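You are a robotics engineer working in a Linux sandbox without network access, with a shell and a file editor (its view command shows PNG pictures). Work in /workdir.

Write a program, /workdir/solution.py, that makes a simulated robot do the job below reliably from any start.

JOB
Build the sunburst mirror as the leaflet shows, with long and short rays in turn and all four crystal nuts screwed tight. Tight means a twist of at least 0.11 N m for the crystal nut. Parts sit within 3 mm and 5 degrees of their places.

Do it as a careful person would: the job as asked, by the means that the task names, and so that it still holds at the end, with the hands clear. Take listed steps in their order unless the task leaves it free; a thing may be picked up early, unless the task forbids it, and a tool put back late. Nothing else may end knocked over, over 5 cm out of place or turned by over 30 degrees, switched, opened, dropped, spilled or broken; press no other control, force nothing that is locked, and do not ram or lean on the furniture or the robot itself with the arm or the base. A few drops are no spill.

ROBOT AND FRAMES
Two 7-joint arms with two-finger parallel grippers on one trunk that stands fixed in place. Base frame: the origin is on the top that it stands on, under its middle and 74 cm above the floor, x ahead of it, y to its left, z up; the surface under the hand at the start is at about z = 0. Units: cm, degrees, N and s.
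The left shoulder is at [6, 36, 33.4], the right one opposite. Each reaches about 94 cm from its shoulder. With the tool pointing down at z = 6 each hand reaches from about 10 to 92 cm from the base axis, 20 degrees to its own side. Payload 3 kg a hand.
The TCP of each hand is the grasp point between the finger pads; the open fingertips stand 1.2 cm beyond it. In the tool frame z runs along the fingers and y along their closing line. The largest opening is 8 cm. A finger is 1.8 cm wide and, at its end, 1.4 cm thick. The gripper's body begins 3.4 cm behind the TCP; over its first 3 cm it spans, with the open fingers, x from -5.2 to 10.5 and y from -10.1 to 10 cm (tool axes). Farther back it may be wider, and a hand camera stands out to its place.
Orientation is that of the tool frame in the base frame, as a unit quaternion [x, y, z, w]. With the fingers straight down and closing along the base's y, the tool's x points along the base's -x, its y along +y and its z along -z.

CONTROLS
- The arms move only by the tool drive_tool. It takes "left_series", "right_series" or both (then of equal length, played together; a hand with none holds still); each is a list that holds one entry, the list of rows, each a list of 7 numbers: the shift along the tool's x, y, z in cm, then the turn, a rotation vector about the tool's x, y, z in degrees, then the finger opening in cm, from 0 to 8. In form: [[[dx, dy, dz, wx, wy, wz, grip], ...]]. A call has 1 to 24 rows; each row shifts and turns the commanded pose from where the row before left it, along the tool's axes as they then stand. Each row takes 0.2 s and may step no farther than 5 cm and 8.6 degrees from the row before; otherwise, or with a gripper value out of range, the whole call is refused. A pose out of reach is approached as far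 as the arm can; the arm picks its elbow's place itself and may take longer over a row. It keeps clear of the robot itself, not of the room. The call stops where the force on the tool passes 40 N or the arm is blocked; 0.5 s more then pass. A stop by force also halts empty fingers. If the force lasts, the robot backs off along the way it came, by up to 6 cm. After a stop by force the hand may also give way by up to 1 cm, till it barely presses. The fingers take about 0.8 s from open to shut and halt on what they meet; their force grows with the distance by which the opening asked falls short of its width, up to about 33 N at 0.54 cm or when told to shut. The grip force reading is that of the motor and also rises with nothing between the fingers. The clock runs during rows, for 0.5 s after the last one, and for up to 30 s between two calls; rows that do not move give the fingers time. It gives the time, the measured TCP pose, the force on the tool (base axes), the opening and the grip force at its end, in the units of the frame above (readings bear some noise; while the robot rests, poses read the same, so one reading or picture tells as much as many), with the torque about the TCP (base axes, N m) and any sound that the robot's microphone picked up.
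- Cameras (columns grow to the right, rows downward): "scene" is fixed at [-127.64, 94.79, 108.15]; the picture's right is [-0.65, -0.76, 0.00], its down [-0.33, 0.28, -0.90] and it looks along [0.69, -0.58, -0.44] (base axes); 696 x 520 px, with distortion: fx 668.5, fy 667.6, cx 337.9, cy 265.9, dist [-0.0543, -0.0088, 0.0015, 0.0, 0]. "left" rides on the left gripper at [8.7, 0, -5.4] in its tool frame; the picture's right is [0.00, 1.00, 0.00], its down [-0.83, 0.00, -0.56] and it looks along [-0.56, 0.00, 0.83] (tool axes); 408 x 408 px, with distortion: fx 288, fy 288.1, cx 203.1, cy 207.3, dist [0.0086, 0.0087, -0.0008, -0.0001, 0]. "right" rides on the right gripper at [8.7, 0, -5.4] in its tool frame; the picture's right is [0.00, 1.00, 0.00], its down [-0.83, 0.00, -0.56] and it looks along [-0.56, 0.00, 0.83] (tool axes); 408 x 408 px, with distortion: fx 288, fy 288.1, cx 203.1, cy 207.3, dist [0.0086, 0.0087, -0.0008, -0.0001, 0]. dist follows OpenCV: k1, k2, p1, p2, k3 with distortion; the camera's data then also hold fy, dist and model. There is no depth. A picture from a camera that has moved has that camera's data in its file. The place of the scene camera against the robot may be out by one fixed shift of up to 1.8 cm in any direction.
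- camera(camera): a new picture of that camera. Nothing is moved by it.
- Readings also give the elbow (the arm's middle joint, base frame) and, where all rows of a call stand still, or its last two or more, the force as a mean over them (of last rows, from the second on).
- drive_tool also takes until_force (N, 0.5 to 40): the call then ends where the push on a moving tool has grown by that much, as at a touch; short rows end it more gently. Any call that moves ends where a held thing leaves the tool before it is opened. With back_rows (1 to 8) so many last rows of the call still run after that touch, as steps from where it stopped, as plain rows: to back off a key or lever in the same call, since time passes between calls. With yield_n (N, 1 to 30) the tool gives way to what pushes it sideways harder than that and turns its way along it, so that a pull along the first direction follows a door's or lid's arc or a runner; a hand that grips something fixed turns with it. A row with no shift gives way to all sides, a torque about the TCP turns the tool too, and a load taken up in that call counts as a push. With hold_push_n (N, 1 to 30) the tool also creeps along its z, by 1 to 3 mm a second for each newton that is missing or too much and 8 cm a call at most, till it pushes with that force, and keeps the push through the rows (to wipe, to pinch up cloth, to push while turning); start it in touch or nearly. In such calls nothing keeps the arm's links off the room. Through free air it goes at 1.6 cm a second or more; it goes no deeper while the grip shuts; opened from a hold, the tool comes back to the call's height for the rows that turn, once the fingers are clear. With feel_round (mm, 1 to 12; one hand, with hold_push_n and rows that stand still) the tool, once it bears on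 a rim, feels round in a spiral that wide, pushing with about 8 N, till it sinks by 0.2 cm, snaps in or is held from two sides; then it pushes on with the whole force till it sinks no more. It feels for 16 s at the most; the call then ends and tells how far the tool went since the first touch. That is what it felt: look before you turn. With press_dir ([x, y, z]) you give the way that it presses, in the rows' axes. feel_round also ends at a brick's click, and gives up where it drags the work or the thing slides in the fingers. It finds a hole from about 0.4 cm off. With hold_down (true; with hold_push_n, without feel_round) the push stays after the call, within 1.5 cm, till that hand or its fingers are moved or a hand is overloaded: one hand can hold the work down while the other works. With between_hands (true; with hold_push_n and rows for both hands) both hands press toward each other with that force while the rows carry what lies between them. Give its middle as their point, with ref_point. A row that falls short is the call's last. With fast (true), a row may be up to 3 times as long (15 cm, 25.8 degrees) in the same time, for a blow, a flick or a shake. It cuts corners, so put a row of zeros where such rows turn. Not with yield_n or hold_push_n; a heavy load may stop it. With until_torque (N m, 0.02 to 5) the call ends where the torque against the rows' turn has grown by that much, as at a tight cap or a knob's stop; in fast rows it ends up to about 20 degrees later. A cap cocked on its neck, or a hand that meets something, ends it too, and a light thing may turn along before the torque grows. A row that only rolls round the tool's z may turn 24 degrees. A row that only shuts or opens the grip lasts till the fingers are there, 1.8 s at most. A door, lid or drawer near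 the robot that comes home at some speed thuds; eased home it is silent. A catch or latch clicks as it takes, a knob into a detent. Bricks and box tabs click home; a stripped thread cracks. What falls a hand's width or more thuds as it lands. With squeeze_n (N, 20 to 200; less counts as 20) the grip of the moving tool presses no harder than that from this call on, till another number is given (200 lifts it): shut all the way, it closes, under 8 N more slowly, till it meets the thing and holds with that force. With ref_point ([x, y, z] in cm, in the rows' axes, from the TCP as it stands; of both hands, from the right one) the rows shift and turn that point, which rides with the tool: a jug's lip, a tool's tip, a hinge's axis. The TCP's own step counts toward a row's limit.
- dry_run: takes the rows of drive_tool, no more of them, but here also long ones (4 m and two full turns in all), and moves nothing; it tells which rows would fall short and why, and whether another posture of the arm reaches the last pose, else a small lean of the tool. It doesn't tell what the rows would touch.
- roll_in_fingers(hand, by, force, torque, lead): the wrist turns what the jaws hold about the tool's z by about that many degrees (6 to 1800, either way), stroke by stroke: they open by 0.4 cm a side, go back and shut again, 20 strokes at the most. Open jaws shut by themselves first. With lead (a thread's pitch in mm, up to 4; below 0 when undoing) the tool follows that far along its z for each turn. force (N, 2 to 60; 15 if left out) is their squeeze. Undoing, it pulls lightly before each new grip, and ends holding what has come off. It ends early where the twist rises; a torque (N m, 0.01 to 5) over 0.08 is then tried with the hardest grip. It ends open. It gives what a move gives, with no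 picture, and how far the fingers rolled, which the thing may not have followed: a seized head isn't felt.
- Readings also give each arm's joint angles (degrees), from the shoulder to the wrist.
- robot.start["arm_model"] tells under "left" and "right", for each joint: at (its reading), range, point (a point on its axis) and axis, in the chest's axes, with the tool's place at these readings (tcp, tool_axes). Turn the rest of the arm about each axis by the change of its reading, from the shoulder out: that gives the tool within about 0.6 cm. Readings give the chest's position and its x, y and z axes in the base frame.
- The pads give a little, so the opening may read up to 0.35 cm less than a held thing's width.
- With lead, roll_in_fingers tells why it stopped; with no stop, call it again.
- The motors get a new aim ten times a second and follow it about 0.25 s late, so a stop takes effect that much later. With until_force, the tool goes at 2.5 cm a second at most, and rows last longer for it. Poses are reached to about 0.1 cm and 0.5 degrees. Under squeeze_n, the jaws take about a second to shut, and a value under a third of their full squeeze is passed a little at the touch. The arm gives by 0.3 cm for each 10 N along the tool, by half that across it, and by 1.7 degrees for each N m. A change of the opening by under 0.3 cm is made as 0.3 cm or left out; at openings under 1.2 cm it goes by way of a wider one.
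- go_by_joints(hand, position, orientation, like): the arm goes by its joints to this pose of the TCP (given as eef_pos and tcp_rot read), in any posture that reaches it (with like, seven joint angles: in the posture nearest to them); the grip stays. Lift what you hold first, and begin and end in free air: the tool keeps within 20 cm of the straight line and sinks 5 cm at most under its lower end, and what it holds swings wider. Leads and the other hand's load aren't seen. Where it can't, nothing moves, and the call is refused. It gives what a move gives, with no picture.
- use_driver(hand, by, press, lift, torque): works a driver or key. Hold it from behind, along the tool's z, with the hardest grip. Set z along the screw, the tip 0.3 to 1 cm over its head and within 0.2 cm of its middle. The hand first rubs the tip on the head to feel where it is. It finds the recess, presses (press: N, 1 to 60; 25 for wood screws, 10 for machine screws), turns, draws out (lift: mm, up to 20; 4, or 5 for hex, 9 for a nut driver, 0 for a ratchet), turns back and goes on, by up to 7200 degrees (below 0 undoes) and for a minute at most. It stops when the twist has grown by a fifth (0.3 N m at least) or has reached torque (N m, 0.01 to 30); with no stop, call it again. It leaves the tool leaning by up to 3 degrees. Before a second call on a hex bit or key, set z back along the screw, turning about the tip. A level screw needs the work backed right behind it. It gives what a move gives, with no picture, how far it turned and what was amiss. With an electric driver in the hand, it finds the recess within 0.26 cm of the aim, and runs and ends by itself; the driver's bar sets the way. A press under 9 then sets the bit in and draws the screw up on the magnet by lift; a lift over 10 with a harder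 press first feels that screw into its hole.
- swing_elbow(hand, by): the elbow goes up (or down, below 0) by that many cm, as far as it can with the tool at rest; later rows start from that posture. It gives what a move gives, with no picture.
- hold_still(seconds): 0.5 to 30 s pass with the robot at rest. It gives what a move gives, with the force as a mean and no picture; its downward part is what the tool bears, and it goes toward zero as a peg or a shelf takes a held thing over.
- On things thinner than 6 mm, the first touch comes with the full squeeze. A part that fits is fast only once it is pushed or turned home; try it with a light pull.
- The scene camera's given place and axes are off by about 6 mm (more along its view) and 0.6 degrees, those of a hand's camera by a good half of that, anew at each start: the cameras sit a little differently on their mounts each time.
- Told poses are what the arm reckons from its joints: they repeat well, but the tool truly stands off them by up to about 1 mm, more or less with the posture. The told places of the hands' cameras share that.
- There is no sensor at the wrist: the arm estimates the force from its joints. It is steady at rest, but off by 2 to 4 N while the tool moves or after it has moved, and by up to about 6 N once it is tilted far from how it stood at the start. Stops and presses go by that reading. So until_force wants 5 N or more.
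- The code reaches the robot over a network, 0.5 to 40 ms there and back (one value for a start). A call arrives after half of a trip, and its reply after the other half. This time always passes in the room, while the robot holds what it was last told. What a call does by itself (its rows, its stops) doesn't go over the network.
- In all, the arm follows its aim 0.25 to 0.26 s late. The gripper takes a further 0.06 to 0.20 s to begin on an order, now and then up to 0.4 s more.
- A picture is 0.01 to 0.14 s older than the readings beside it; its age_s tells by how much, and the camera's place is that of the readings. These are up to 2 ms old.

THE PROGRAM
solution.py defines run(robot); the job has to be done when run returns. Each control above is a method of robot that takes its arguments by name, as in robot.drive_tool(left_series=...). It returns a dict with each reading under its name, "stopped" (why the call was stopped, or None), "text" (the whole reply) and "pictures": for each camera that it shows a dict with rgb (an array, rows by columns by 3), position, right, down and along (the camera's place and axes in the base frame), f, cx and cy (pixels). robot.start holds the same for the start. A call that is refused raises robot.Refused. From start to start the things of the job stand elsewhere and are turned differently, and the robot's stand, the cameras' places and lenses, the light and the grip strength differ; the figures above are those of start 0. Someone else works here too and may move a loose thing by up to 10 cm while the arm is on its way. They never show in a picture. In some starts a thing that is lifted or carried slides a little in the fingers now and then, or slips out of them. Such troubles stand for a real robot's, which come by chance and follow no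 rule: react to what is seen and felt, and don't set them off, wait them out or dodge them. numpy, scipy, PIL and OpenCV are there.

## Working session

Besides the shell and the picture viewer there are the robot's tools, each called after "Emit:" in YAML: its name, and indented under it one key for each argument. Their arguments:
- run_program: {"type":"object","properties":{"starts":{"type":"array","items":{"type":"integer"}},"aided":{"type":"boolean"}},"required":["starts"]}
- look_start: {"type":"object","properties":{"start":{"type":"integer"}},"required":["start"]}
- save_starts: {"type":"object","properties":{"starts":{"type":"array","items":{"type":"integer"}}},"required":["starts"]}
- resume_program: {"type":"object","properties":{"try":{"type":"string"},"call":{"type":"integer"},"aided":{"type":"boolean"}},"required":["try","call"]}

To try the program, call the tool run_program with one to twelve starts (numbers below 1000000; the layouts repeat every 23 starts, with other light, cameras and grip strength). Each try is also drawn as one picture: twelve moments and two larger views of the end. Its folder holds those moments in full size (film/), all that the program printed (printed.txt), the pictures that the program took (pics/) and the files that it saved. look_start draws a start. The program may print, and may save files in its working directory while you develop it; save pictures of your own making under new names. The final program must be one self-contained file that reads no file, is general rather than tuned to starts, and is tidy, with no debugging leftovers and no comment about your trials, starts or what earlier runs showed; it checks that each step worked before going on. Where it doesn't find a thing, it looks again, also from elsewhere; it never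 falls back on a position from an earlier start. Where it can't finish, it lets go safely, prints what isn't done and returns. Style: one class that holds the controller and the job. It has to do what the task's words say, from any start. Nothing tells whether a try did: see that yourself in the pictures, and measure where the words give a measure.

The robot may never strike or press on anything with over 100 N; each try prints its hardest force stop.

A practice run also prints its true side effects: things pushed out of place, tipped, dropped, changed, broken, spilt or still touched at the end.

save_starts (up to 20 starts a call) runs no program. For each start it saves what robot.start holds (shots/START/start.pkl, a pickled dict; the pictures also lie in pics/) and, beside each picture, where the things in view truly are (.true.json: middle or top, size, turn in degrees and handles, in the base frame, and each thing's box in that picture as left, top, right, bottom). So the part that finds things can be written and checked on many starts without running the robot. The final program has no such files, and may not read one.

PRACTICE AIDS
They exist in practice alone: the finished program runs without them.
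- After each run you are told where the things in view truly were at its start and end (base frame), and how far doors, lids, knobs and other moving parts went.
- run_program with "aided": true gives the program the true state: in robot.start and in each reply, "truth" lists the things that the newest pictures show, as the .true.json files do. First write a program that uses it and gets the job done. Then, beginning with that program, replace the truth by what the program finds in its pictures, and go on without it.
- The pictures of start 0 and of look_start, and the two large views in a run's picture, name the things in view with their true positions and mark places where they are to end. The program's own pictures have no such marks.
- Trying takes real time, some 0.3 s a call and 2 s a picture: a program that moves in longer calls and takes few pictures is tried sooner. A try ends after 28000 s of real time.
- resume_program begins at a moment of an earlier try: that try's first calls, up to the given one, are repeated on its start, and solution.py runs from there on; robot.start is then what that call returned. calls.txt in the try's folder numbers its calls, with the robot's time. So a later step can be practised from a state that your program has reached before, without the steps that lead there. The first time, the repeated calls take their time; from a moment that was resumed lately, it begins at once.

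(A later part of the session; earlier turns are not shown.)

```bash
cd /workdir && sed -n 1,420p src/f_job.py
```

```text
# ------------------------------------------------------------------- the job

APPROACH_OPENING = {"long ray": 2.4, "short ray": 2.4, "mirror": 1.4, "bezel": 1.5, "nut": 3.4, "lying nut": 3.2,
                    "disc": 2.0}
HELD_WIDTHS = {"long ray": [(0.97, 1.63)], "short ray": [(0.97, 1.63)], "mirror": [(0.05, 0.68)],
               "bezel": [(0.07, 0.73)], "nut": [(1.72, 2.3)], "lying nut": [(1.8, 2.28), (2.9, 3.3)]}
SEAT_SLACK = {"long ray": 0.35, "short ray": 0.35, "mirror": 0.35, "bezel": 0.3, "nut": 0.09}
SURVEY = [(36, bearing, 31, 27) for bearing in (-80, -48, -16, 16, 48, 78)] + [
    (52, bearing, 34, 15) for bearing in (70, 42, 14, -14, -42, -68)]
WORK_ROOM, WORK_RADIUS = 18.5, (41.5, 58.0)
HOVER = 6.0
SLIDE_ROOM = 1.0    # a carried part keeps this far above others, as it may slide down in the fingers
CRAMPED, NO_GRASP = 75.0, 300.0    # the costs of a part that can hardly be gripped, and not at all
HUB_CLEARANCE = pose(x=0.12)    # a ray passes the hub's edge this far out
RAY_GRIP = 3.05    # how far from its hole a ray is held
NUT_GRIP = 2.9    # height of the TCP above a nut's foot
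LOOSE_TURNS = 5    # these leave a nut just above the bezel, which one tight nut alone would tip up
TWIST = 0.16    # N m; the nuts count as tight from 0.11


def opening_for(kind, grasp):
    """How far the fingers open for a grasp. A lying nut is wider from end to end."""
    return APPROACH_OPENING[kind] + 1.2 * abs(grasp[0, 1]) * (kind == "lying nut")


def carry_height(kind):
    """How high a part is carried: clear of a ray that someone has moved, but a nut lower, as it topples in a fall."""
    return 1.0 if kind.endswith("nut") else RAY_TOP + 0.35


def leaning(kind, spot, pitch, roll=0):
    """A grasp with the hand leaning, and its fingers as low as if it stood upright."""
    lean = pose(pitch=pitch, roll=roll)
    return raised(spot, -1.2 - carry(lean, hand_points(APPROACH_OPENING[kind])[:18])[:, 2].min()) @ lean


RIGHTING_LEAN, RIGHTED_LEAN, LAYING_LEAN = 50, -28, -10
RIGHTING_GRASP = leaning("lying nut", pose(z=1.4), RIGHTING_LEAN)


def plan_righting(nut):
    """Restate a lying nut's grip, so that the hand leans the other way to put it down.

    That stands the nut up; one whose cone pointed upward is laid flat first.
    """
    crystal = carry(nut.grip, [0, 0, NUT_FLAT]) * [1, 0, 1]
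    if nut.tip > 20:
        lean = max(LAYING_LEAN, RIGHTING_LEAN - nut.tip)
        nut.grip = pose(*crystal, pitch=-lean) @ pose(z=-NUT_FLAT - 0.1)
        nut.tip -= RIGHTING_LEAN - lean
    else:
        lean = max(RIGHTED_LEAN, RIGHTING_LEAN - 100 - nut.tip)
        nut.grip = pose(*crystal, pitch=-lean) @ pose(z=-NUT_MIDDLE, yaw=22.5)
        nut.kind, nut.tip = "nut", 0


@functools.cache
def grasps(kind):
    """Ways to hold a part, as (cost, the hand's pose in the part's frame)."""
    leans, specials = [(pitch, 0) for pitch in (0, 12, 22, 32, -12)], []
    if kind in GEM_AT:
        spots = [(0, pose(RAY_GRIP, 0, 1.5)), (50, pose(1.5, 0, 1.5)), (60, pose(0, 0, 1.5))]
        leans += [(pitch, roll) for pitch in (0, 12, 22, 32) for roll in (-7, 7, -13, 13)]
    elif kind == "nut":
        spots = [(0, pose(z=NUT_GRIP, yaw=22.5 + angle)) for angle in range(0, 360, 45)]
        leans += [(-21, 0), (-28, 0), (42, 0)]
        specials = [(15 - pitch, leaning(kind, pose(yaw=angle) @ pose(-0.7, 0, NUT_GRIP), pitch))
                    for angle in range(0, 360, 15) for pitch in (-28, -34)]
    elif kind == "lying nut":
        spots = [(20 + abs(wrap(angle, 90)), pose(yaw=angle) @ pose(0, 0.6 * np.sin(np.radians(angle)), 1.4))
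                 for angle in range(0, 360, 30)]
        leans += [(-24, 0)]
        specials = [(0, RIGHTING_GRASP)]
    else:
        radius, z, angles = {"mirror": (RIM_MIDDLE, 1.85, range(0, 360, 30)),
                             "bezel": ((WALL_INNER + WALL_OUTER) / 2, 2.0, np.add(STUD_ANGLES, 45))}[kind]
        spots = [(0, pose(yaw=angle) @ pose(radius, 0, z, side)) for angle in angles for side in (90, -90)]
    return specials + [(cost + abs(pitch) + 2.5 * abs(roll), leaning(kind, spot, pitch, roll))
                       for (cost, spot), (pitch, roll) in itertools.product(spots, leans)]


def holds_well(part):
    """Whether a part sits in the hand so that it can be put in."""
    hand = np.linalg.inv(part.grip)
    return (not part.stray and tilt_of(hand) < (4 if part.kind == "nut" else 15)
            and (part.kind not in GEM_AT or hand[0, 3] > RAY_GRIP - 0.7))


def hugging(start, path, heights, points, least):
    """A path on which points of the hand keep close to the table, and rise only where there is something to clear."""
    swept = np.array([carry(place, points) for place in path])
    levels = np.array([place[2, 3] for place in path])
    needs = levels + (np.maximum(heights[map_cells(swept)] + SLIDE_ROOM, least) - swept[..., 2]).max(1)
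    needs[[0, -1]] = np.maximum(needs, levels)[[0, -1]]
    apart = abs(np.subtract.outer(range(len(path)), range(len(path))))
    low = [raised(place, lift) for place, lift in zip(path, (needs - 0.5 * (apart - 3).clip(0)).max(1) - levels)]
    return straight(start, low[0]) + low[1:] + straight(low[-1], path[-1])


def seats(kind):
    """Where parts of a kind belong, as poses in the disc's frame."""
    if kind in GEM_AT:
        first = 0 if kind == "long ray" else 30
        return [pose(yaw=angle) @ pose(PIN_CIRCLE, 0, PLATE_TOP) for angle in range(first, 360, 60)]
    if kind == "mirror":
        return [pose(z=HUB_TOP, yaw=angle) for angle in range(0, 360, 15)]
    if kind == "bezel":
        return [pose(z=HUB_TOP + FLANGE_TOP, yaw=angle) for angle in range(0, 360, 90)]
    return [raised(stud_at(angle), HUB_TOP + FLANGE_TOP + BEZEL_FLOOR) for angle in STUD_ANGLES]


class SunburstBuilder:
    """Drives the robot through the job and keeps track of where the parts are."""

    def __init__(self, robot):
        self.robot = robot
        self.reading = robot.start
        self.arms = {side: arm_model(robot.start, side) for side in ("left", "right")}
        self.side = "right"         # the working arm
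        self.opening = 8.0          # what its fingers were last told
        self.mount = np.eye(4)      # its camera's true pose against the told one
        self.tone = None            # the table's colour in that camera
        self.ground = None          # heights of all that is no part of the kit
        self.overlooked = []        # kinds that the survey found too few of, so that it may have mapped one
        self.disc = None
        self.spot = None            # where the disc is to stand for the work
        self.loose = []             # parts on the table
        self.fitted = []            # parts on the disc; .seat is their pose in its frame
        self.held = None            # the part in the hand; .grip is its pose in the hand's frame
        self.missed = []            # poses that the arm set out for in vain
        self.mirages = []           # finds that did not stand a closer look

    # -------------------------------------------------------------- moving

    @property
    def arm(self):
        return self.arms[self.side]

    @property
    def hand(self):
        tool = pose(*self.reading[self.side + "_eef_pos"])
        tool[:3, :3] = Rotation.from_quat(self.reading[self.side + "_tcp_rot"]).as_matrix()
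        return tool @ HAND_TO_TOOL

    @property
    def joints(self):
        return self.reading[self.side + "_joint angles"]

    @property
    def contorted(self):
        """Whether the elbow has swung far to the side, or the wrist has flipped over."""
        return abs(self.joints[2]) > 45 or abs(self.joints[4]) > FLIPPED

    @property
    def width(self):
        return self.reading[self.side + "_width"]

    @property
    def slipped(self):
        """Whether the fingers have closed on the place of the part that they held."""
        return self.held is not None and self.width < 0.4 * self.held.width

    def call(self, control, **arguments):
        self.reading = getattr(self.robot, control)(**arguments)

    def drive(self, path, stride=4.5, rests=1, **options):
        """Run along a path of close poses. False if the move was stopped or fell far short."""
        stops = [self.hand]
        for behind, place, ahead in zip(stops + path, path, path[1:] + [None]):
            if (ahead is None or not is_near(stops[-1], ahead, stride, 8.4)
                    or np.linalg.norm((behind - 2 * place + ahead)[:3, 3]) > 0.8):
                stops.append(place)
        stops += stops[-1:] * rests
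        for first in range(0, len(stops) - 1, 24):
            self.call("drive_tool", **self.series(stops[first:first + 25]), **options)
            if self.reading["stopped"] or self.slipped or not is_near(self.hand, stops[first:first + 25][-1], 2.5, 8):
                return False
        return True

    def series(self, stops):
        """The rows that lead the working hand from pose to pose, as an argument of the controls."""
        tools = [place @ HAND_TO_TOOL for place in stops]
        return {self.side + "_series": [[[*map(float, offset(*step)), self.opening] for step in zip(tools, tools[1:])]]}

    def move(self, goal, stride=4.5, **options):
        return self.drive(straight(self.hand, goal, min(1.0, stride / 2)), stride, **options)

    def lower(self, goal, stride=0.4):
        """Move gently to a pose. False if something was touched on the way."""
        return self.move(goal, stride, until_force=7.0)

    def haul(self, goal):
        """Drag a load to a pose, going on after a jolt. False if it is stuck."""
        before = self.hand
        while not self.move(goal, 0.8, until_force=22.0):
            if distance(self.hand, goal) > distance(before, goal) - 0.2:
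                return False
            before = self.hand
        return True

    def set_fingers(self, opening):
        self.opening = float(opening)
        self.drive([self.hand])

    def jump(self, goal):
        """Go by the joints to a pose well above the table, with the elbow upright. False if the robot refuses."""
        joints = solve_joints(self.arm, goal)
        try:
            self.call("go_by_joints", hand=self.side, position=goal[:3, 3].tolist(),
                      orientation=Rotation.from_matrix((goal @ HAND_TO_TOOL)[:3, :3]).as_quat().tolist(),
                      **({} if joints is None else {"like": joints.tolist()}))
        except self.robot.Refused:
            return False
        return True

    def assembly(self):
        for part in self.fitted:
            part.pose = self.disc.pose @ part.seat
        return [self.disc] + self.fitted

    def obstacles(self, left_out=()):
        """The map of all but some parts. Only for a stray part may the fingers reach into others."""
        parts = heights_of(without(self.loose + self.assembly(), *left_out), any(part.stray for part in left_out))
        return np.maximum(grown(self.ground, 0.5), grown(parts, 0.25))

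    def is_clear(self, path, heights, opening, cargo=()):
        """Whether the hand and its cargo touch nothing along a path."""
        points = np.vstack([hand_points(opening), np.reshape(cargo, (-1, 3))])
        swept = np.array([np.vstack([carry(place, points), wrist_points(self.arm, place)]) for place in path])
        below = heights[map_cells(swept)]
        return not ((swept[..., 2] < below + 0.3) & (below > 0)).any() and swept[..., 2].min() >= -0.1

    def has_room(self, place):
        """Whether the arm reaches a pose with its forearm clear of the room. Of the robot it keeps clear by itself."""
        joints = solve_joints(self.arm, place)
        if joints is None:
            return False
        points = forearm_points(self.arm, joints)
        return ((points[:, 2] > self.ground[map_cells(points)]) | (points[:, 0] < ROBOT_FRONT)).all()

    def is_free(self, path, heights, opening, cargo=()):
        """Whether a path is clear, and within the arm's reach."""
        return self.is_clear(path, heights, opening, cargo) and all(
            self.has_room(place) or is_near(place, self.hand, 4, 15) for place in path[::-2] + path[:1])

    def cargo(self):
        """Points under the held part; a stray one may hang lower than is known."""
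        return carry(self.held.grip, underside(self.held.kind) - [0, 0, 1.0 * self.held.stray]) if self.held else ()

    def reaches(self, path):
        """Whether the robot's own check of its joints and its body lets the arm follow a path."""
        stops = [self.hand] + path[::-(len(path) // 20 + 1)][::-1]
        return "short" not in self.robot.dry_run(**self.series(stops))["text"]

    def ways(self, goal):
        """Paths to a pose: the lowest and shortest first, then some by way of random stops."""
        start, end = polar(self.arm, self.hand), polar(self.arm, goal)
        wrist = -self.arm.sense * self.joints[6]
        start[3] = wrist + wrap(start[3] - wrist)
        hanging = -(self.cargo() @ self.hand[2, :3]).min() if self.held else 1.8
        bands = [(0, 99), (34, 99), (34, 44)] + [(radius, radius) for radius in (36, 44, 52, 60, 68)]
        for z, (near, far) in itertools.product((0, 4.2, 6.5, 9, 14, 22), bands):
            vias = [np.r_[np.clip(stop[0], near, far), stop[1], max(stop[2], z + hanging), stop[3:]]
                    for stop in (start, end)]
            lifts = [np.r_[stop[:2], via[2:]] for stop, via in zip((start, end), vias)] if z < 9 else vias
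            yield swing(self.arm, [start, lifts[0], *vias, lifts[1], end]) or [goal]
        dice = np.random.default_rng(len(self.missed))
        for top in np.linspace(8, 32, 250):
            lifts = [stop + [0, 0, dice.uniform(0, 5), 0, 0, 0] for stop in (start, end)]
            vias = [np.r_[dice.uniform(32, 60), stop[1] + dice.normal(0, 15), hanging + dice.uniform(4.2, top),
                          stop[3] * dice.uniform() + dice.normal(0, 40), stop[4:] * dice.uniform()]
                    for stop in (start, end)]
            yield swing(self.arm, [start, lifts[0], *vias, lifts[1], end])

    def route(self, goal, *onward):
        """A free way to a pose from which the arm can go on straight to further poses, or None.

        A part is carried close to the table where that can be done.
        """
        heights, cargo, start, low = self.obstacles(), self.cargo(), self.hand, []
        if self.held:
            points, least = np.vstack([hand_points(self.width), cargo]), carry_height(self.held.kind)
            low = [hugging(start, path, heights, points, least) for path in itertools.islice(self.ways(goal), 8)]
            low = sorted((path for path in low if max(place[2, 3] for place in path) < 14),
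                         key=lambda path: sum(place[2, 3] for place in path))
        free = (path for path in itertools.chain(low, self.ways(goal))
                if self.is_free([place for place in path[2:] if not is_near(levelled(place), levelled(start), 0.05, 0.5)]
                                or [goal], heights, self.width, cargo))
        return next((path for path in itertools.islice(free, 3) if self.reaches(path + through(goal, *onward))), None)

    def follow(self, path):
        """Drive along a route. If the arm can't get to its end, it backs off."""
        behind, goal = [self.hand] + path, path[-1]
        if self.drive(path, 2.5 if self.held else 4.5) and (is_near(self.hand, goal, 0.4, 2) or self.move(goal)):
            return True
        if not self.slipped:
            self.missed.append(goal)
            reached = np.argmin([np.linalg.norm(offset(self.hand, place) * [3, 3, 3, 1, 1, 1]) for place in behind])
            self.drive(behind[max(0, reached - 8):reached + 1][::-1])
        return False

    def back_off(self):
        """If the hand all but touches something mapped, ease it away by the shortest way. False if it didn't move."""
        if self.is_clear([self.hand, raised(self.hand, 2)], grown(self.ground, 1.25), self.width):
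            return False
        heights, cargo = np.maximum(self.obstacles(), grown(self.ground, 2)), self.cargo()
        shifts = sorted(box(range(-5, 6), range(-5, 6), range(6)), key=np.linalg.norm)
        for goal in (pose(*shift) @ self.hand for shift in shifts):
            if self.is_free([goal, raised(goal, 2)], heights, self.width, cargo):
                return self.lower(goal)
        return False

    def unwind(self):
        """If the wrist has flipped over, turn it back. False if it didn't move."""
        if abs(self.joints[4]) < FLIPPED:
            return False
        heights, cargo = self.obstacles(), self.cargo()
        clear = (path for path in unwinding_paths(self.arm, np.array(self.joints), self.hand)
                 if self.is_clear(path[3:], heights, self.width, cargo))
        path = next(filter(self.reaches, itertools.islice(clear, 10)), None)
        return path is not None and self.follow(path)

    def travel(self, goal, *onward):
        """Go by a route to a pose. False if the hand doesn't get there."""
        if self.slipped or not self.is_free([goal], self.obstacles(), self.width, self.cargo()):
            return False
        path = self.route(goal, *onward)
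        if path is None and self.back_off() | self.unwind():
            path = self.route(goal, *onward)
        return path is not None and not self.slipped and self.follow(path)

    def was_missed(self, goal):
        return any(is_near(goal, other, 1, 5) for other in self.missed)

    def approach(self, options, opening=None):
        """Go to the first goal that can be reached, and return its label; None if there is none.

        Each option is a label, a goal in free air and the poses that the hand is to take after it.
        """
        if opening is not None and opening != self.opening:
            self.set_fingers(opening)
        self.right_elbow()
        untried = (option for option in options if not self.was_missed(option[1]))
        return next((label for label, *poses in itertools.islice(untried, 10) if self.travel(*poses)), None)

    def rise(self):
        """Lift the empty hand high above the table and set the elbow upright. False if there is no way."""
        bearing = np.clip(polar(self.arm, self.hand)[1], -70, 70)
        for part, (radius, pitch) in itertools.product((1, 0.5, 0), ((45, 20), (38, 20), (50, -28))):
            if (self.travel(from_polar(self.arm, radius, bearing * part, 33, 0, pitch))
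                    and (not self.contorted or self.jump(self.hand))):
                return True
        return False

    def swing_round(self, radius, bearing, *rest):
        """From high above the table, go round the arm's base to a polar pose. False if the robot refuses."""
        start = polar(self.arm, self.hand)[1]
        return all(self.jump(from_polar(self.arm, radius, stop, *rest))
                   for stop in np.linspace(start, bearing, 2 + int(abs(bearing - start) / 90))[1:])

    def right_elbow(self):
        """Undo a sideways swing of the elbow."""
        _, lean, swung, *_ = self.joints
        joints = solve_joints(self.arm, self.hand)
        if abs(swung) > 75:
            if not self.held:
                self.rise()
        elif abs(swung) > 30 and abs(lean) > 15 and joints is not None and (
                abs(joints[6] - self.arm.limits[6].mean()) < np.ptp(self.arm.limits[6]) / 2 - 5):
            self.call("swing_elbow", hand=self.side, by=30.0)

    # -------------------------------------------------------------- looking

    def look(self):
        view = make_view(self.robot.camera(camera=self.side)["pictures"][self.side], self.hand, self.width)
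        set_mount(view, self.mount)
        classify(view, table_tone([view]) if self.tone is None else self.tone)
        return view

    def spot_disc(self, views):
        """The views that show the bare disc whole where it was last seen, each with the disc's pose."""
        fits = [(view, fit_rough(view, "disc", place, height_spread=1.0))
                for view in views for place in find_round(view, "disc")
                if (presence(view, new_part("disc", place)) or 0) > 0.35]
        sightings = [(view, levelled(fit.pose)) for view, fit in fits if fit.quality > 0.65]
        return [(view, place) for view, place in sightings if distance(place, sightings[-1][1]) < 1.5]

    def choose_arm(self):
        """Find the disc from above. The arm nearest to it works, and the other is parked high up."""
        for self.side in self.arms:
            self.move(raised(self.hand, max(0, 32 - self.hand[2, 3])))
        for self.side in self.arms:
            self.jump(from_polar(self.arm, 34, 0, 45, 0, 25))
        for bearing, self.side in itertools.product((0, 25, 50), ("right", "left")):
            if bearing:
                self.jump(from_polar(self.arm, 34, self.arm.sense * bearing, 45, 0, 25))
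            sightings = self.spot_disc([self.look()])
            if bearing:
                self.jump(from_polar(self.arm, 34, 0, 45, 0, 25))
            if sightings:
                worker, self.side = sorted(self.arms, key=lambda side: distance(self.arms[side].base, sightings[0][1]))
                self.jump(from_polar(self.arm, 32, 0, 62, 0, 25))
                self.side = worker
                return
        raise RuntimeError("the backing disc was not found")

    def sweep(self, twist=0.0):
        """Pictures of the whole table from above."""
        views = []
        self.set_fingers(8)
        for radius, bearing, z, pitch in SURVEY:
            if self.swing_round(radius, self.arm.sense * bearing, z, twist * (abs(bearing) < 60), pitch):
                self.call("hold_still", seconds=0.5)
                views.append(self.look())
        self.swing_round(36, polar(self.arm, self.hand)[1], 31, 0, 27)
        return views

    def survey(self):
        """Find the disc and the loose parts, and map all else."""
```

```bash
cd /workdir && sed -n 420,840p src/f_job.py
```

```text
        """Find the disc and the loose parts, and map all else."""
        views = self.sweep()
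        self.tone = table_tone(views)
        for view in views:
            classify(view, self.tone)
        sightings = self.spot_disc(views)
        if not sightings:
            raise RuntimeError("the backing disc was not found")
        seen_in = [view for view, _ in sightings]
        fit = calibrate(seen_in, sightings[0][1], self.mount)
        self.mount = fit.mount
        for view in views:
            set_mount(view, self.mount)
        self.disc = new_part("disc", orient_bare_disc(seen_in, levelled(fit.pose)))
        self.take_stock(views)
        if not self.all_known():
            views += self.sweep(40)
            self.take_stock(views)
        self.overlooked = list(filter(self.missing, KIT))
        self.ground = with_robot(carve_heights(views, self.loose + self.assembly()),
                                 self.arm, *without(self.arms.values(), self.arm))

    def missing(self, kind):
        return KIT[kind] - sum(part.kind.endswith(kind) for part in self.loose + self.fitted + [self.held] if part)

    def all_known(self):
        return not any(map(self.missing, KIT))

    def mapped(self, part):
        """1 for a find on something mapped. A nut's look-alikes are taller, and so seem to lie a little aside."""
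        room = room_around(self.ground > 0)[map_cells(footprint(part).mean(0))]
        return ramp(room, 2.0 if part.kind.endswith("nut") else CELL, 0)

    def doubt(self, part):
        """Below 0 for a find that can be trusted. Look-alikes lie far from the kit at first, and are mapped later."""
        if self.ground is None:
            foreign = max(0, distance(part.pose, self.disc.pose) - 55) / 60
        else:
            foreign = self.mapped(part) * (0.3 if part.kind in self.overlooked else 1) + 0.2 * self.strikes(part)
        perched = np.linalg.norm((footprint(part) - self.disc.pose[:3, 3])[:, :2], axis=1).min() < PLATE_RADIUS - 0.8
        return foreign + perched + (1.45 if part.kind == "nut" else 1.62) - part.quality - part.score

    def strikes(self, part):
        """How often a part was seen in the same place in vain."""
        return sum(other.kind == part.kind and distance(other.pose, part.pose) < 1.5 for other in self.mirages)

    def take_stock(self, views):
        """Forget the loose parts that pictures show to be gone, and find the ones that are missing."""
        everything = self.loose + self.assembly()
        for part in [part for part in self.loose if not part.stray]:
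            scores = [presence(view, part, without(everything, part)) for view in views]
            if max((score for score in scores if score is not None), default=1) < 0.4:
                self.loose = without(self.loose, part)
        for kind in filter(self.missing, KIT):
            found = sorted(find_parts(views, kind, self.loose + self.assembly()), key=self.doubt)
            for part in [part for part in found if self.doubt(part) < 0][:self.missing(kind)]:
                self.loose.append(part)
                if self.ground is not None:
                    self.ground[(grown(heights_of([part]), 2) > 0) & (self.ground < 5)] = 0

    def take_strays(self, views, place):
        """Find missing parts that have fallen over, or onto others, around a spot."""
        for kind in KIT:
            for _ in range(self.missing(kind)):
                points = [point for point in find_landmarks(views, kind, place, self.loose + self.fitted)
                          if not self.ground[map_cells(point)]]
                found = [stray_at(views, kind, point) for point in points[:3 if kind in GEM_AT else 10]]
                for part in found:
                    part.quality -= 0.08 * min(self.strikes(part), 3) + 0.2 * self.mapped(part) * (kind == "nut")
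                self.loose += [part for part in sorted(found, key=lambda part: -part.quality)[:1] if part.quality > 0.6]

    def look_down_on(self, place, height, turn=0.0):
        """A view of a spot from above, or with a turn from its side, or None if the hand can't get there."""
        radius, bearing = polar(self.arm, place)[:2]
        bearing -= 9 * turn / max(radius, 30)
        heights = self.obstacles()
        goals = (from_polar(self.arm, radius + beyond, bearing, height, turn, pitch)
                 for beyond, pitch in itertools.product((5, -1, 11, -7, 17), (25, 10, 35)))
        if not self.approach((True, goal) for goal in goals if self.is_free([goal], heights, 8)):
            return None
        self.set_fingers(8)
        return self.look()

    def turn_to(self, place):
        """If a spot lies far round the arm's base, go there high up, which spares the elbow, and look around."""
        bearing = np.clip(polar(self.arm, place)[1], -78, 78)
        if (abs(bearing - polar(self.arm, self.hand)[1]) > 40 or self.contorted) and self.rise():
            self.set_fingers(8)
            self.swing_round(36, bearing, 31, 0, 27)
            self.call("hold_still", seconds=0.5)
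            self.take_stock([self.look()])

    def search_around(self, place):
        """Look for missing parts around a spot. True if none is missing any more."""
        views, disc_known = [], distance(place, self.disc.pose) > WORK_ROOM
        for height, turn in ((22, 0), (22, 40), (22, -40)):
            view = self.look_down_on(place, height, turn)
            if view is not None:
                views.append(view)
                disc_known |= self.track_disc(view)
                self.take_stock([view])
                if self.all_known():
                    return True
        if not disc_known:
            self.find_disc()
        if views:
            self.take_strays(views, place)
        return self.all_known()

    def search(self, place):
        """Look around a spot, and then all over the table, for parts that are not where they were thought to be."""
        if self.search_around(place):
            return
        self.find_disc()
        for twist in (0, 40, -40):
            if not self.all_known() and self.rise():
                self.take_stock(self.sweep(twist))
            if self.all_known() or self.search_around(place if twist else self.disc.pose):
                return
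        raise RuntimeError(f"a {next(filter(self.missing, KIT))} was not found")

    def track(self, view, part):
        """Measure a loose part that should be close to its known pose. False if it isn't there."""
        if part.stray:
            turns = itertools.product((0, -18, 18) if part.kind == "lying nut" else [0], {part.tip, 0})
            fits = [fit_stray([view], part.kind, part.pose @ pose(0, 0, NUT_FLAT, *turn) @ pose(z=-NUT_FLAT))
                    for turn in turns]
        else:
            starts = find_rays(view, part.kind) if part.kind in GEM_AT else find_round(view, part.kind)
            starts = [pose(*start[:3, 3], yaw_of(start if part.kind in GEM_AT else part.pose))
                      for start in starts if distance(start, part.pose) < 1.5]
            fits = [fit_rough(view, part.kind, start) for start in starts + [part.pose]]
        fit = max(fits, key=lambda fit: fit.quality)
        if fit.quality < (0.6 if part.stray else 0.7):
            return False
        period, yaw = TURN_PERIOD.get(part.kind, 360), yaw_of(part.pose)
        take_pose(part, fit.pose if part.stray else pose(*fit.pose[:2, 3], 0, yaw + wrap(yaw_of(fit.pose) - yaw, period)))
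        if part.kind in GEM_AT:
            part.rolled = roll_of(view, part)
            part.stray |= part.rolled != 0
        return True

    def in_front(self, *kinds):
        """Bodies of the held part and of the fitted ones of some kinds."""
        if self.held:
            self.held.pose = self.hand @ self.held.grip
        return placed_solids([part for part in self.assembly() if part.kind in kinds] + [self.held] * bool(self.held))

    def track_disc(self, view):
        """Measure the disc where it should be. False if it isn't there or can't be seen."""
        studs = placed_solids([self.disc])[2:]
        riders = [("stud", [stud_at(angle) for angle in STUD_ANGLES], self.in_front("mirror", "nut"))]
        if any(part and part.kind == "mirror" for part in self.fitted + [self.held]):
            riders += [(kind, [part.seat for part in self.fitted if part.kind == kind],
                        self.in_front("mirror", "bezel", "nut") + studs) for kind in GEM_AT]
        fit = first_good(fit_edges([view], "disc", levelled(self.disc.pose) @ pose(*shift), (0.3, 0.3, 0.06, 0.1, 0.1, 1.0),
                                   (7, 4, 3, 2, 2), self.in_front(*KIT) + studs, riders)
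                         for shift in [(0, 0), *ring(0.4, 0, 6)])
        if fit.quality < 0.6 or fit.quality * fit.count < 24:
            return False
        self.disc.pose = fit.pose
        return True

    def find_disc(self):
        """Look for the disc around its last known place."""
        known = self.disc.pose
        for height, turn in ((22, 0), (30, 30), (30, -30), (38, 0)):
            view = self.look_down_on(known, height, turn)
            for place in find_round(view, "disc") if view else []:
                self.disc.pose = orient_disc(view, pose(*place[:2, 3], 0, yaw_of(known)), self.fitted)
                if self.track_disc(view):
                    return self.take_stock([view])
                self.disc.pose = known
        raise RuntimeError("the backing disc was lost from sight")

    def calibrate_close(self):
        """Calibrate the camera on the bare disc, from all sides that the arm can reach."""
        views, bearing = [], polar(self.arm, self.disc.pose)[1]
        for yaw, z in ((0, 18), (-70, 9), (0, 6), (70, 9), (150, 7)):
            side = pose(*self.disc.pose[:2, 3], 0, bearing + self.arm.sense * yaw)
            goals = [side @ pose(ahead + z * np.tan(np.radians(pitch)), 0, z, 0, pitch) for ahead in (0, 4, 8)
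                     for pitch in ((28, 35) if z > 10 else (0, 12, 24))]
            heights = self.obstacles()
            if self.approach(((True, goal) for goal in goals if self.is_free([goal], heights, 8)), 8):
                views.append(self.look())
        fit = calibrate(views, self.disc.pose, self.mount) if len(views) > 1 else None
        if fit is None or fit.quality < 0.85:
            return False
        self.mount, self.disc.pose = fit.mount, levelled(fit.pose)
        return True

    # -------------------------------------------------------------- handling

    def free_grasps(self, part, heights):
        """Ways to hold a part that nothing hinders, the handiest first, as (cost, the hand's pose in its frame).

        For a stray part it has to do if the fingers get near enough to feel their way down. With a ray that lies low,
        both still have to reach its sides.
        """
        wrist, lies_low = polar(self.arm, self.hand)[3], part.kind in GEM_AT and footprint(part)[:, 2].mean() < 0.45
        options = [(cost + 40 * short + 0.05 * abs(polar(self.arm, part.pose @ grasp)[3] - wrist / 3), short, grasp)
                   for cost, grasp in grasps(part.kind) for short in ((0, 0.5, 1.0, 1.6) if part.stray else [0])
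                   if not (lies_low and short + 3.8 * abs(grasp[2, 1]) > 1.05)]
        for cost, short, grasp in sorted(options, key=lambda option: option[0]):
            path = [part.pose @ grasp @ pose(z=height) for height in np.linspace(short, HOVER, 6)]
            if (not short or tilt_of(grasp) < 25) and self.is_free(path, heights, opening_for(part.kind, grasp)):
                yield cost, grasp

    def grasp_cost(self, kind, place, heights):
        return next(self.free_grasps(new_part(kind, place), heights), (NO_GRASP,))[0]

    def recognise(self, part):
        """Measure the loose part below the hand. False if it has moved and has to be approached anew."""
        before, view = part.pose, self.look()
        if not self.track(view, part):
            self.dismiss(part)
            return False
        return is_near(before, part.pose, 1.5, 25)

    def relocate(self, part):
        self.loose = without(self.loose, part)
        self.search(part.pose)

    def dismiss(self, part):
        """Look anew for a part that was not as it seemed."""
        self.mirages.append(part)
        self.relocate(part)

    def pick(self, part):
        """Take a loose part and lift it. False if it isn't in the hand."""
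        self.turn_to(part.pose)
        if not any(part is other for other in self.loose):
            if not self.all_known():
                self.search(part.pose)
            return False
        if part.kind == "lying nut" and self.effort(part) > CRAMPED and self.free_up(part):
            return False
        options = ((grasp, part.pose @ grasp @ pose(z=HOVER), part.pose @ grasp)
                   for _, grasp in self.free_grasps(part, self.obstacles([part])))
        grasp = self.approach(options, APPROACH_OPENING[part.kind])
        if grasp is None and not self.free_up(part):
            if self.strikes(part) > 1:
                raise RuntimeError(f"a {part.kind} lies where it can't be reached")
            self.dismiss(part)
        if grasp is None or not self.recognise(part) or part.rolled and self.roll_over(part):
            return False
        if part.kind == "nut" and tilt_of(grasp) > 4:    # short of room to turn the hand, let the fingers turn the nut
            part.pose, grasp = pose(*part.pose[:3, 3], yaw_of(self.hand) - 22.5), pose(yaw=22.5 - yaw_of(grasp)) @ grasp
        goal = part.pose @ grasp
        if not self.is_clear([goal @ pose(z=1.6), goal @ pose(z=HOVER)], self.ground, self.opening):
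            return False
        if not self.close_on(part, grasp):
            self.missed += [goal @ pose(z=HOVER)] * part.stray
            self.move(goal @ pose(z=HOVER))
            self.dismiss(part)
            return False
        self.loose = without(self.loose, part)
        self.held, part.width, part.opening = part, self.width, opening_for(part.kind, grasp)
        part.grip = np.linalg.solve(self.hand, part.pose)
        if part.kind in GEM_AT:
            pitch = Rotation.from_matrix(grasp[:3, :3]).as_euler("ZYX", degrees=True)[1]
            part.grip = pose(*part.grip[:3, 3] * [1, 0, 1], pitch=-pitch)
        elif grasp is RIGHTING_GRASP:
            plan_righting(part)
        else:
            part.grip[:3, :3], part.grip[1, 3] = grasp[:3, :3].T, np.linalg.inv(grasp)[1, 3]
        self.move(self.hand @ pose(z=(3 if part.stray else carry_height(part.kind)) / goal[2, 2]), 1.2)
        return self.still_held()

    def close_on(self, part, grasp):
        """Go down to a part and shut the fingers. If they find no such part there, they open again.

        A stray nut is tried higher up if the fingers have caught something beside it too.
        """
        goal, opening = part.pose @ grasp, opening_for(part.kind, grasp)
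        self.opening = opening
        if not self.move(goal @ pose(z=3.4 if part.stray else 2.2)):
            return False
        if not self.lower(goal):
            if not part.stray or not is_near(self.hand, goal, 1.2, 5):
                return False
            self.move(raised(self.hand, 0.1))
        while True:
            self.set_fingers(0)
            caught = self.width
            if any(least < caught < most for least, most in HELD_WIDTHS[part.kind]):
                return True
            self.set_fingers(opening)
            if not (part.stray and caught > 2 and self.hand[2, 3] < goal[2, 3] + 1.2 and self.move(raised(self.hand, 0.35))):
                return False

    def roll_over(self, ray):
        """Roll a ray that lies the wrong way up by a quarter turn. False if there is no room.

        The inner edge of a fingertip presses on the ray's top close to one side, and follows it round as it tips.
        """
        pivot = levelled(ray.pose) @ pose(2.0, ray.rolled * (0.65 - self.opening / 2), 1.2)
        arc = [pivot @ pose(*carry(pose(roll=-ray.rolled * angle), [0, -ray.rolled * 0.3, 1.3]))
               for angle in range(0, 90, 5)]
        if (ray.pose[2, 3] > 0.4 or not self.is_free([raised(arc[0], 3)] + arc, self.obstacles([ray]), self.opening + 1)
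                or not self.approach([(True, raised(arc[0], 2), arc[0], arc[-1])])):
            return False
        self.move(raised(arc[0], 0.5))
        self.lower(raised(arc[0], -0.3), 0.1)
        pressed = self.hand[2, 3] - arc[0][2, 3] - 0.16
        self.drive([raised(place, pressed) for place in arc], 0.15)
        self.move(raised(self.hand, HOVER - 1))
        self.relocate(ray)
        return True

    def still_held(self):
        """Whether the part is still between the fingers. If not, it is looked for."""
        if not self.slipped:
            return True
        self.held, place = None, self.hand @ self.held.grip
        self.move(raised(self.hand, 4), 2.0)
        self.search(place)
        return False

    def keep_out(self):
        """The cells of the map that the disc needs: its way to the work spot and the room around that."""
        points, start = map_points()[..., :2], self.disc.pose[:2, 3]
        way = self.spot[:2, 3] - start
        along = np.clip((points - start) @ way / max(way @ way, 1e-6), 0, 1)
        reach = WORK_ROOM if self.fitted else PLATE_RADIUS + 2.5
        return ((np.linalg.norm(points - start - along[..., None] * way, axis=-1) < reach)
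                | (np.linalg.norm(points - self.spot[:2, 3], axis=-1) < WORK_ROOM))

    def parking_places(self, shun):
        """Free poses on the table for the held part from which it is easy to take again, the nearest first."""
        part, heights, here = self.held, self.obstacles(), self.hand
        room, roomy = room_around((heights > 0) | self.keep_out() | shun), grown(heights, 3.0 if part.rolled else 0.75)
        beneath = levelled(np.linalg.inv(levelled(np.linalg.inv(part.grip))))
        hemmed, options = np.maximum(12 - room_around(self.ground > 5), 0), []
        ahead = -yaw_of(beneath) if part.kind == "lying nut" else 0
        for radius, bearing, turn in itertools.product(range(34, 70, 2), range(-100, 101, 2), range(-50, 51, 25)):
            hand = from_polar(self.arm, radius, bearing, 0, ahead + turn)
            options.append((distance(hand, here) + 0.5 * distance(hand, self.spot) + 0.05 * abs(turn)
                            + 2 * hemmed[map_cells(hand[:3, 3])], hand))
        offered = [part.pose]
        for _, hand in sorted(options, key=lambda option: option[0]):
            place = hand @ beneath
            goal = place @ np.linalg.inv(part.grip)
            if (room[map_cells(carry(place, underside(part.kind)))].min() > 2.0
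                    and all(distance(place, other) > 4 for other in offered)
                    and self.is_free([goal, raised(goal, HOVER)], roomy, part.opening) and is_handy(self.arm, goal)
                    and self.grasp_cost(part.kind, place, roomy) < 10):
                offered.append(place)
                yield place

    def park(self, shun=False):
        """Put the held part down on a free spot of the table. If something is felt there, it goes elsewhere."""
        part, hover = self.held, carry_height(self.held.kind)
        place = self.approach((place, *(raised(place, height) @ np.linalg.inv(part.grip) for height in (hover, 0, 9)))
                              for place in self.parking_places(shun))
        if not self.still_held():
            return
        if place is None:
            self.set_down()
            return self.search(self.hand)
        measured = not part.rolled and abs(part.tip) < 20 and self.measure_held(self.look())
        goal = raised(place, -0.03) @ np.linalg.inv(part.grip)
        if measured:
            self.move(raised(goal, hover))
        self.lower(goal, 0.25)
        if not self.still_held():
            return
        part.pose = place
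        if measured and not part.stray and self.hand[2, 3] > goal[2, 3] + 0.5:
            self.move(raised(self.hand, 1), 1.2)
            return self.park(shun | (grown(heights_of([part]), 6) > 0))
        part.stray = part.rolled != 0 or part.kind == "lying nut"
        self.loose.append(part)
        self.release()

    def set_down(self):
        """Lower the held part right where it is until it touches, and let go."""
        self.lower(raised(self.hand, -self.hand[2, 3]))
        self.release()

    def release(self):
        part, self.held = self.held, None
        self.set_fingers(part.opening)
        self.move(raised(self.hand, HOVER - 1), 2.5)

    def measure_held(self, view):
        """Measure how the part sits in the fingers, where it may have slid. False if it can't be made out.

        Each guess is a shift along the hand's x and z, and how free the fit is in x, in z and in tilt.
        """
        part = self.held
        if part.kind.endswith("nut"):
            guesses = [(0, 0, 0.3, 0.04, 0.5), (0, -0.3, 0.01, 0.04, 0.5), (0.3, 0, 0.3, 0.04, 0.5), (-0.3, 0, 0.3, 0.04, 0.5)]
        else:
            guesses = [(0, 0, 0.3, 0.06, 1), (0, 0, 0.3, 0.3, 1), (0, 0, 0.3, 0.1, 6), (0, -0.5, 0.3, 0.3, 3),
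                       (0.4, 0, 0.3, 0.3, 3), (-0.4, 0, 0.3, 0.3, 3)]
        fit = first_good(fit_edges([view], part.kind, view.hand @ pose(x, 0, z) @ part.grip,
                                   (along, 0.3, down, tilt, tilt, 2), (10, 6, 4, 2.5, 2))
                         for x, z, along, down, tilt in guesses)
        may_have_tipped = part.kind == "nut" and view.opening < part.width - 0.055
        if fit.quality < (0.85 if may_have_tipped else 0.6):
            return False
        part.grip = np.linalg.solve(view.hand, fit.pose)
        return True

    def free_up(self, part, *waiting):
        """For a part that can't be gripped, move a neighbour away or draw the part out. False if neither helps."""
        neighbours = [other for other in without(self.loose, part) if runs_into(footprint(part), other, 3)]
        if self.effort(part) >= NO_GRASP and any(self.free_grasps(part, self.obstacles([part] + neighbours))):
            if self.clear_away(neighbours, footprint(part), part, *waiting):
                return True
        if part.kind not in (*GEM_AT, "lying nut"):
            return False
        plans = sorted(itertools.islice(self.drags(part), 10), key=lambda plan: len(plan[3]))
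        for touch, shift, swept, blockers in plans[:3] if waiting else plans:
            if self.clear_away(blockers, swept, part, *waiting) if blockers else self.draw_out(part, touch, shift):
                return True
        return not waiting and any(self.draw_out(part, touch, shift) for touch, shift, _, _ in plans)

    def clear_away(self, parts, points, *waiting):
        """Take a step toward moving parts away from some points. False if that can't be done."""
```

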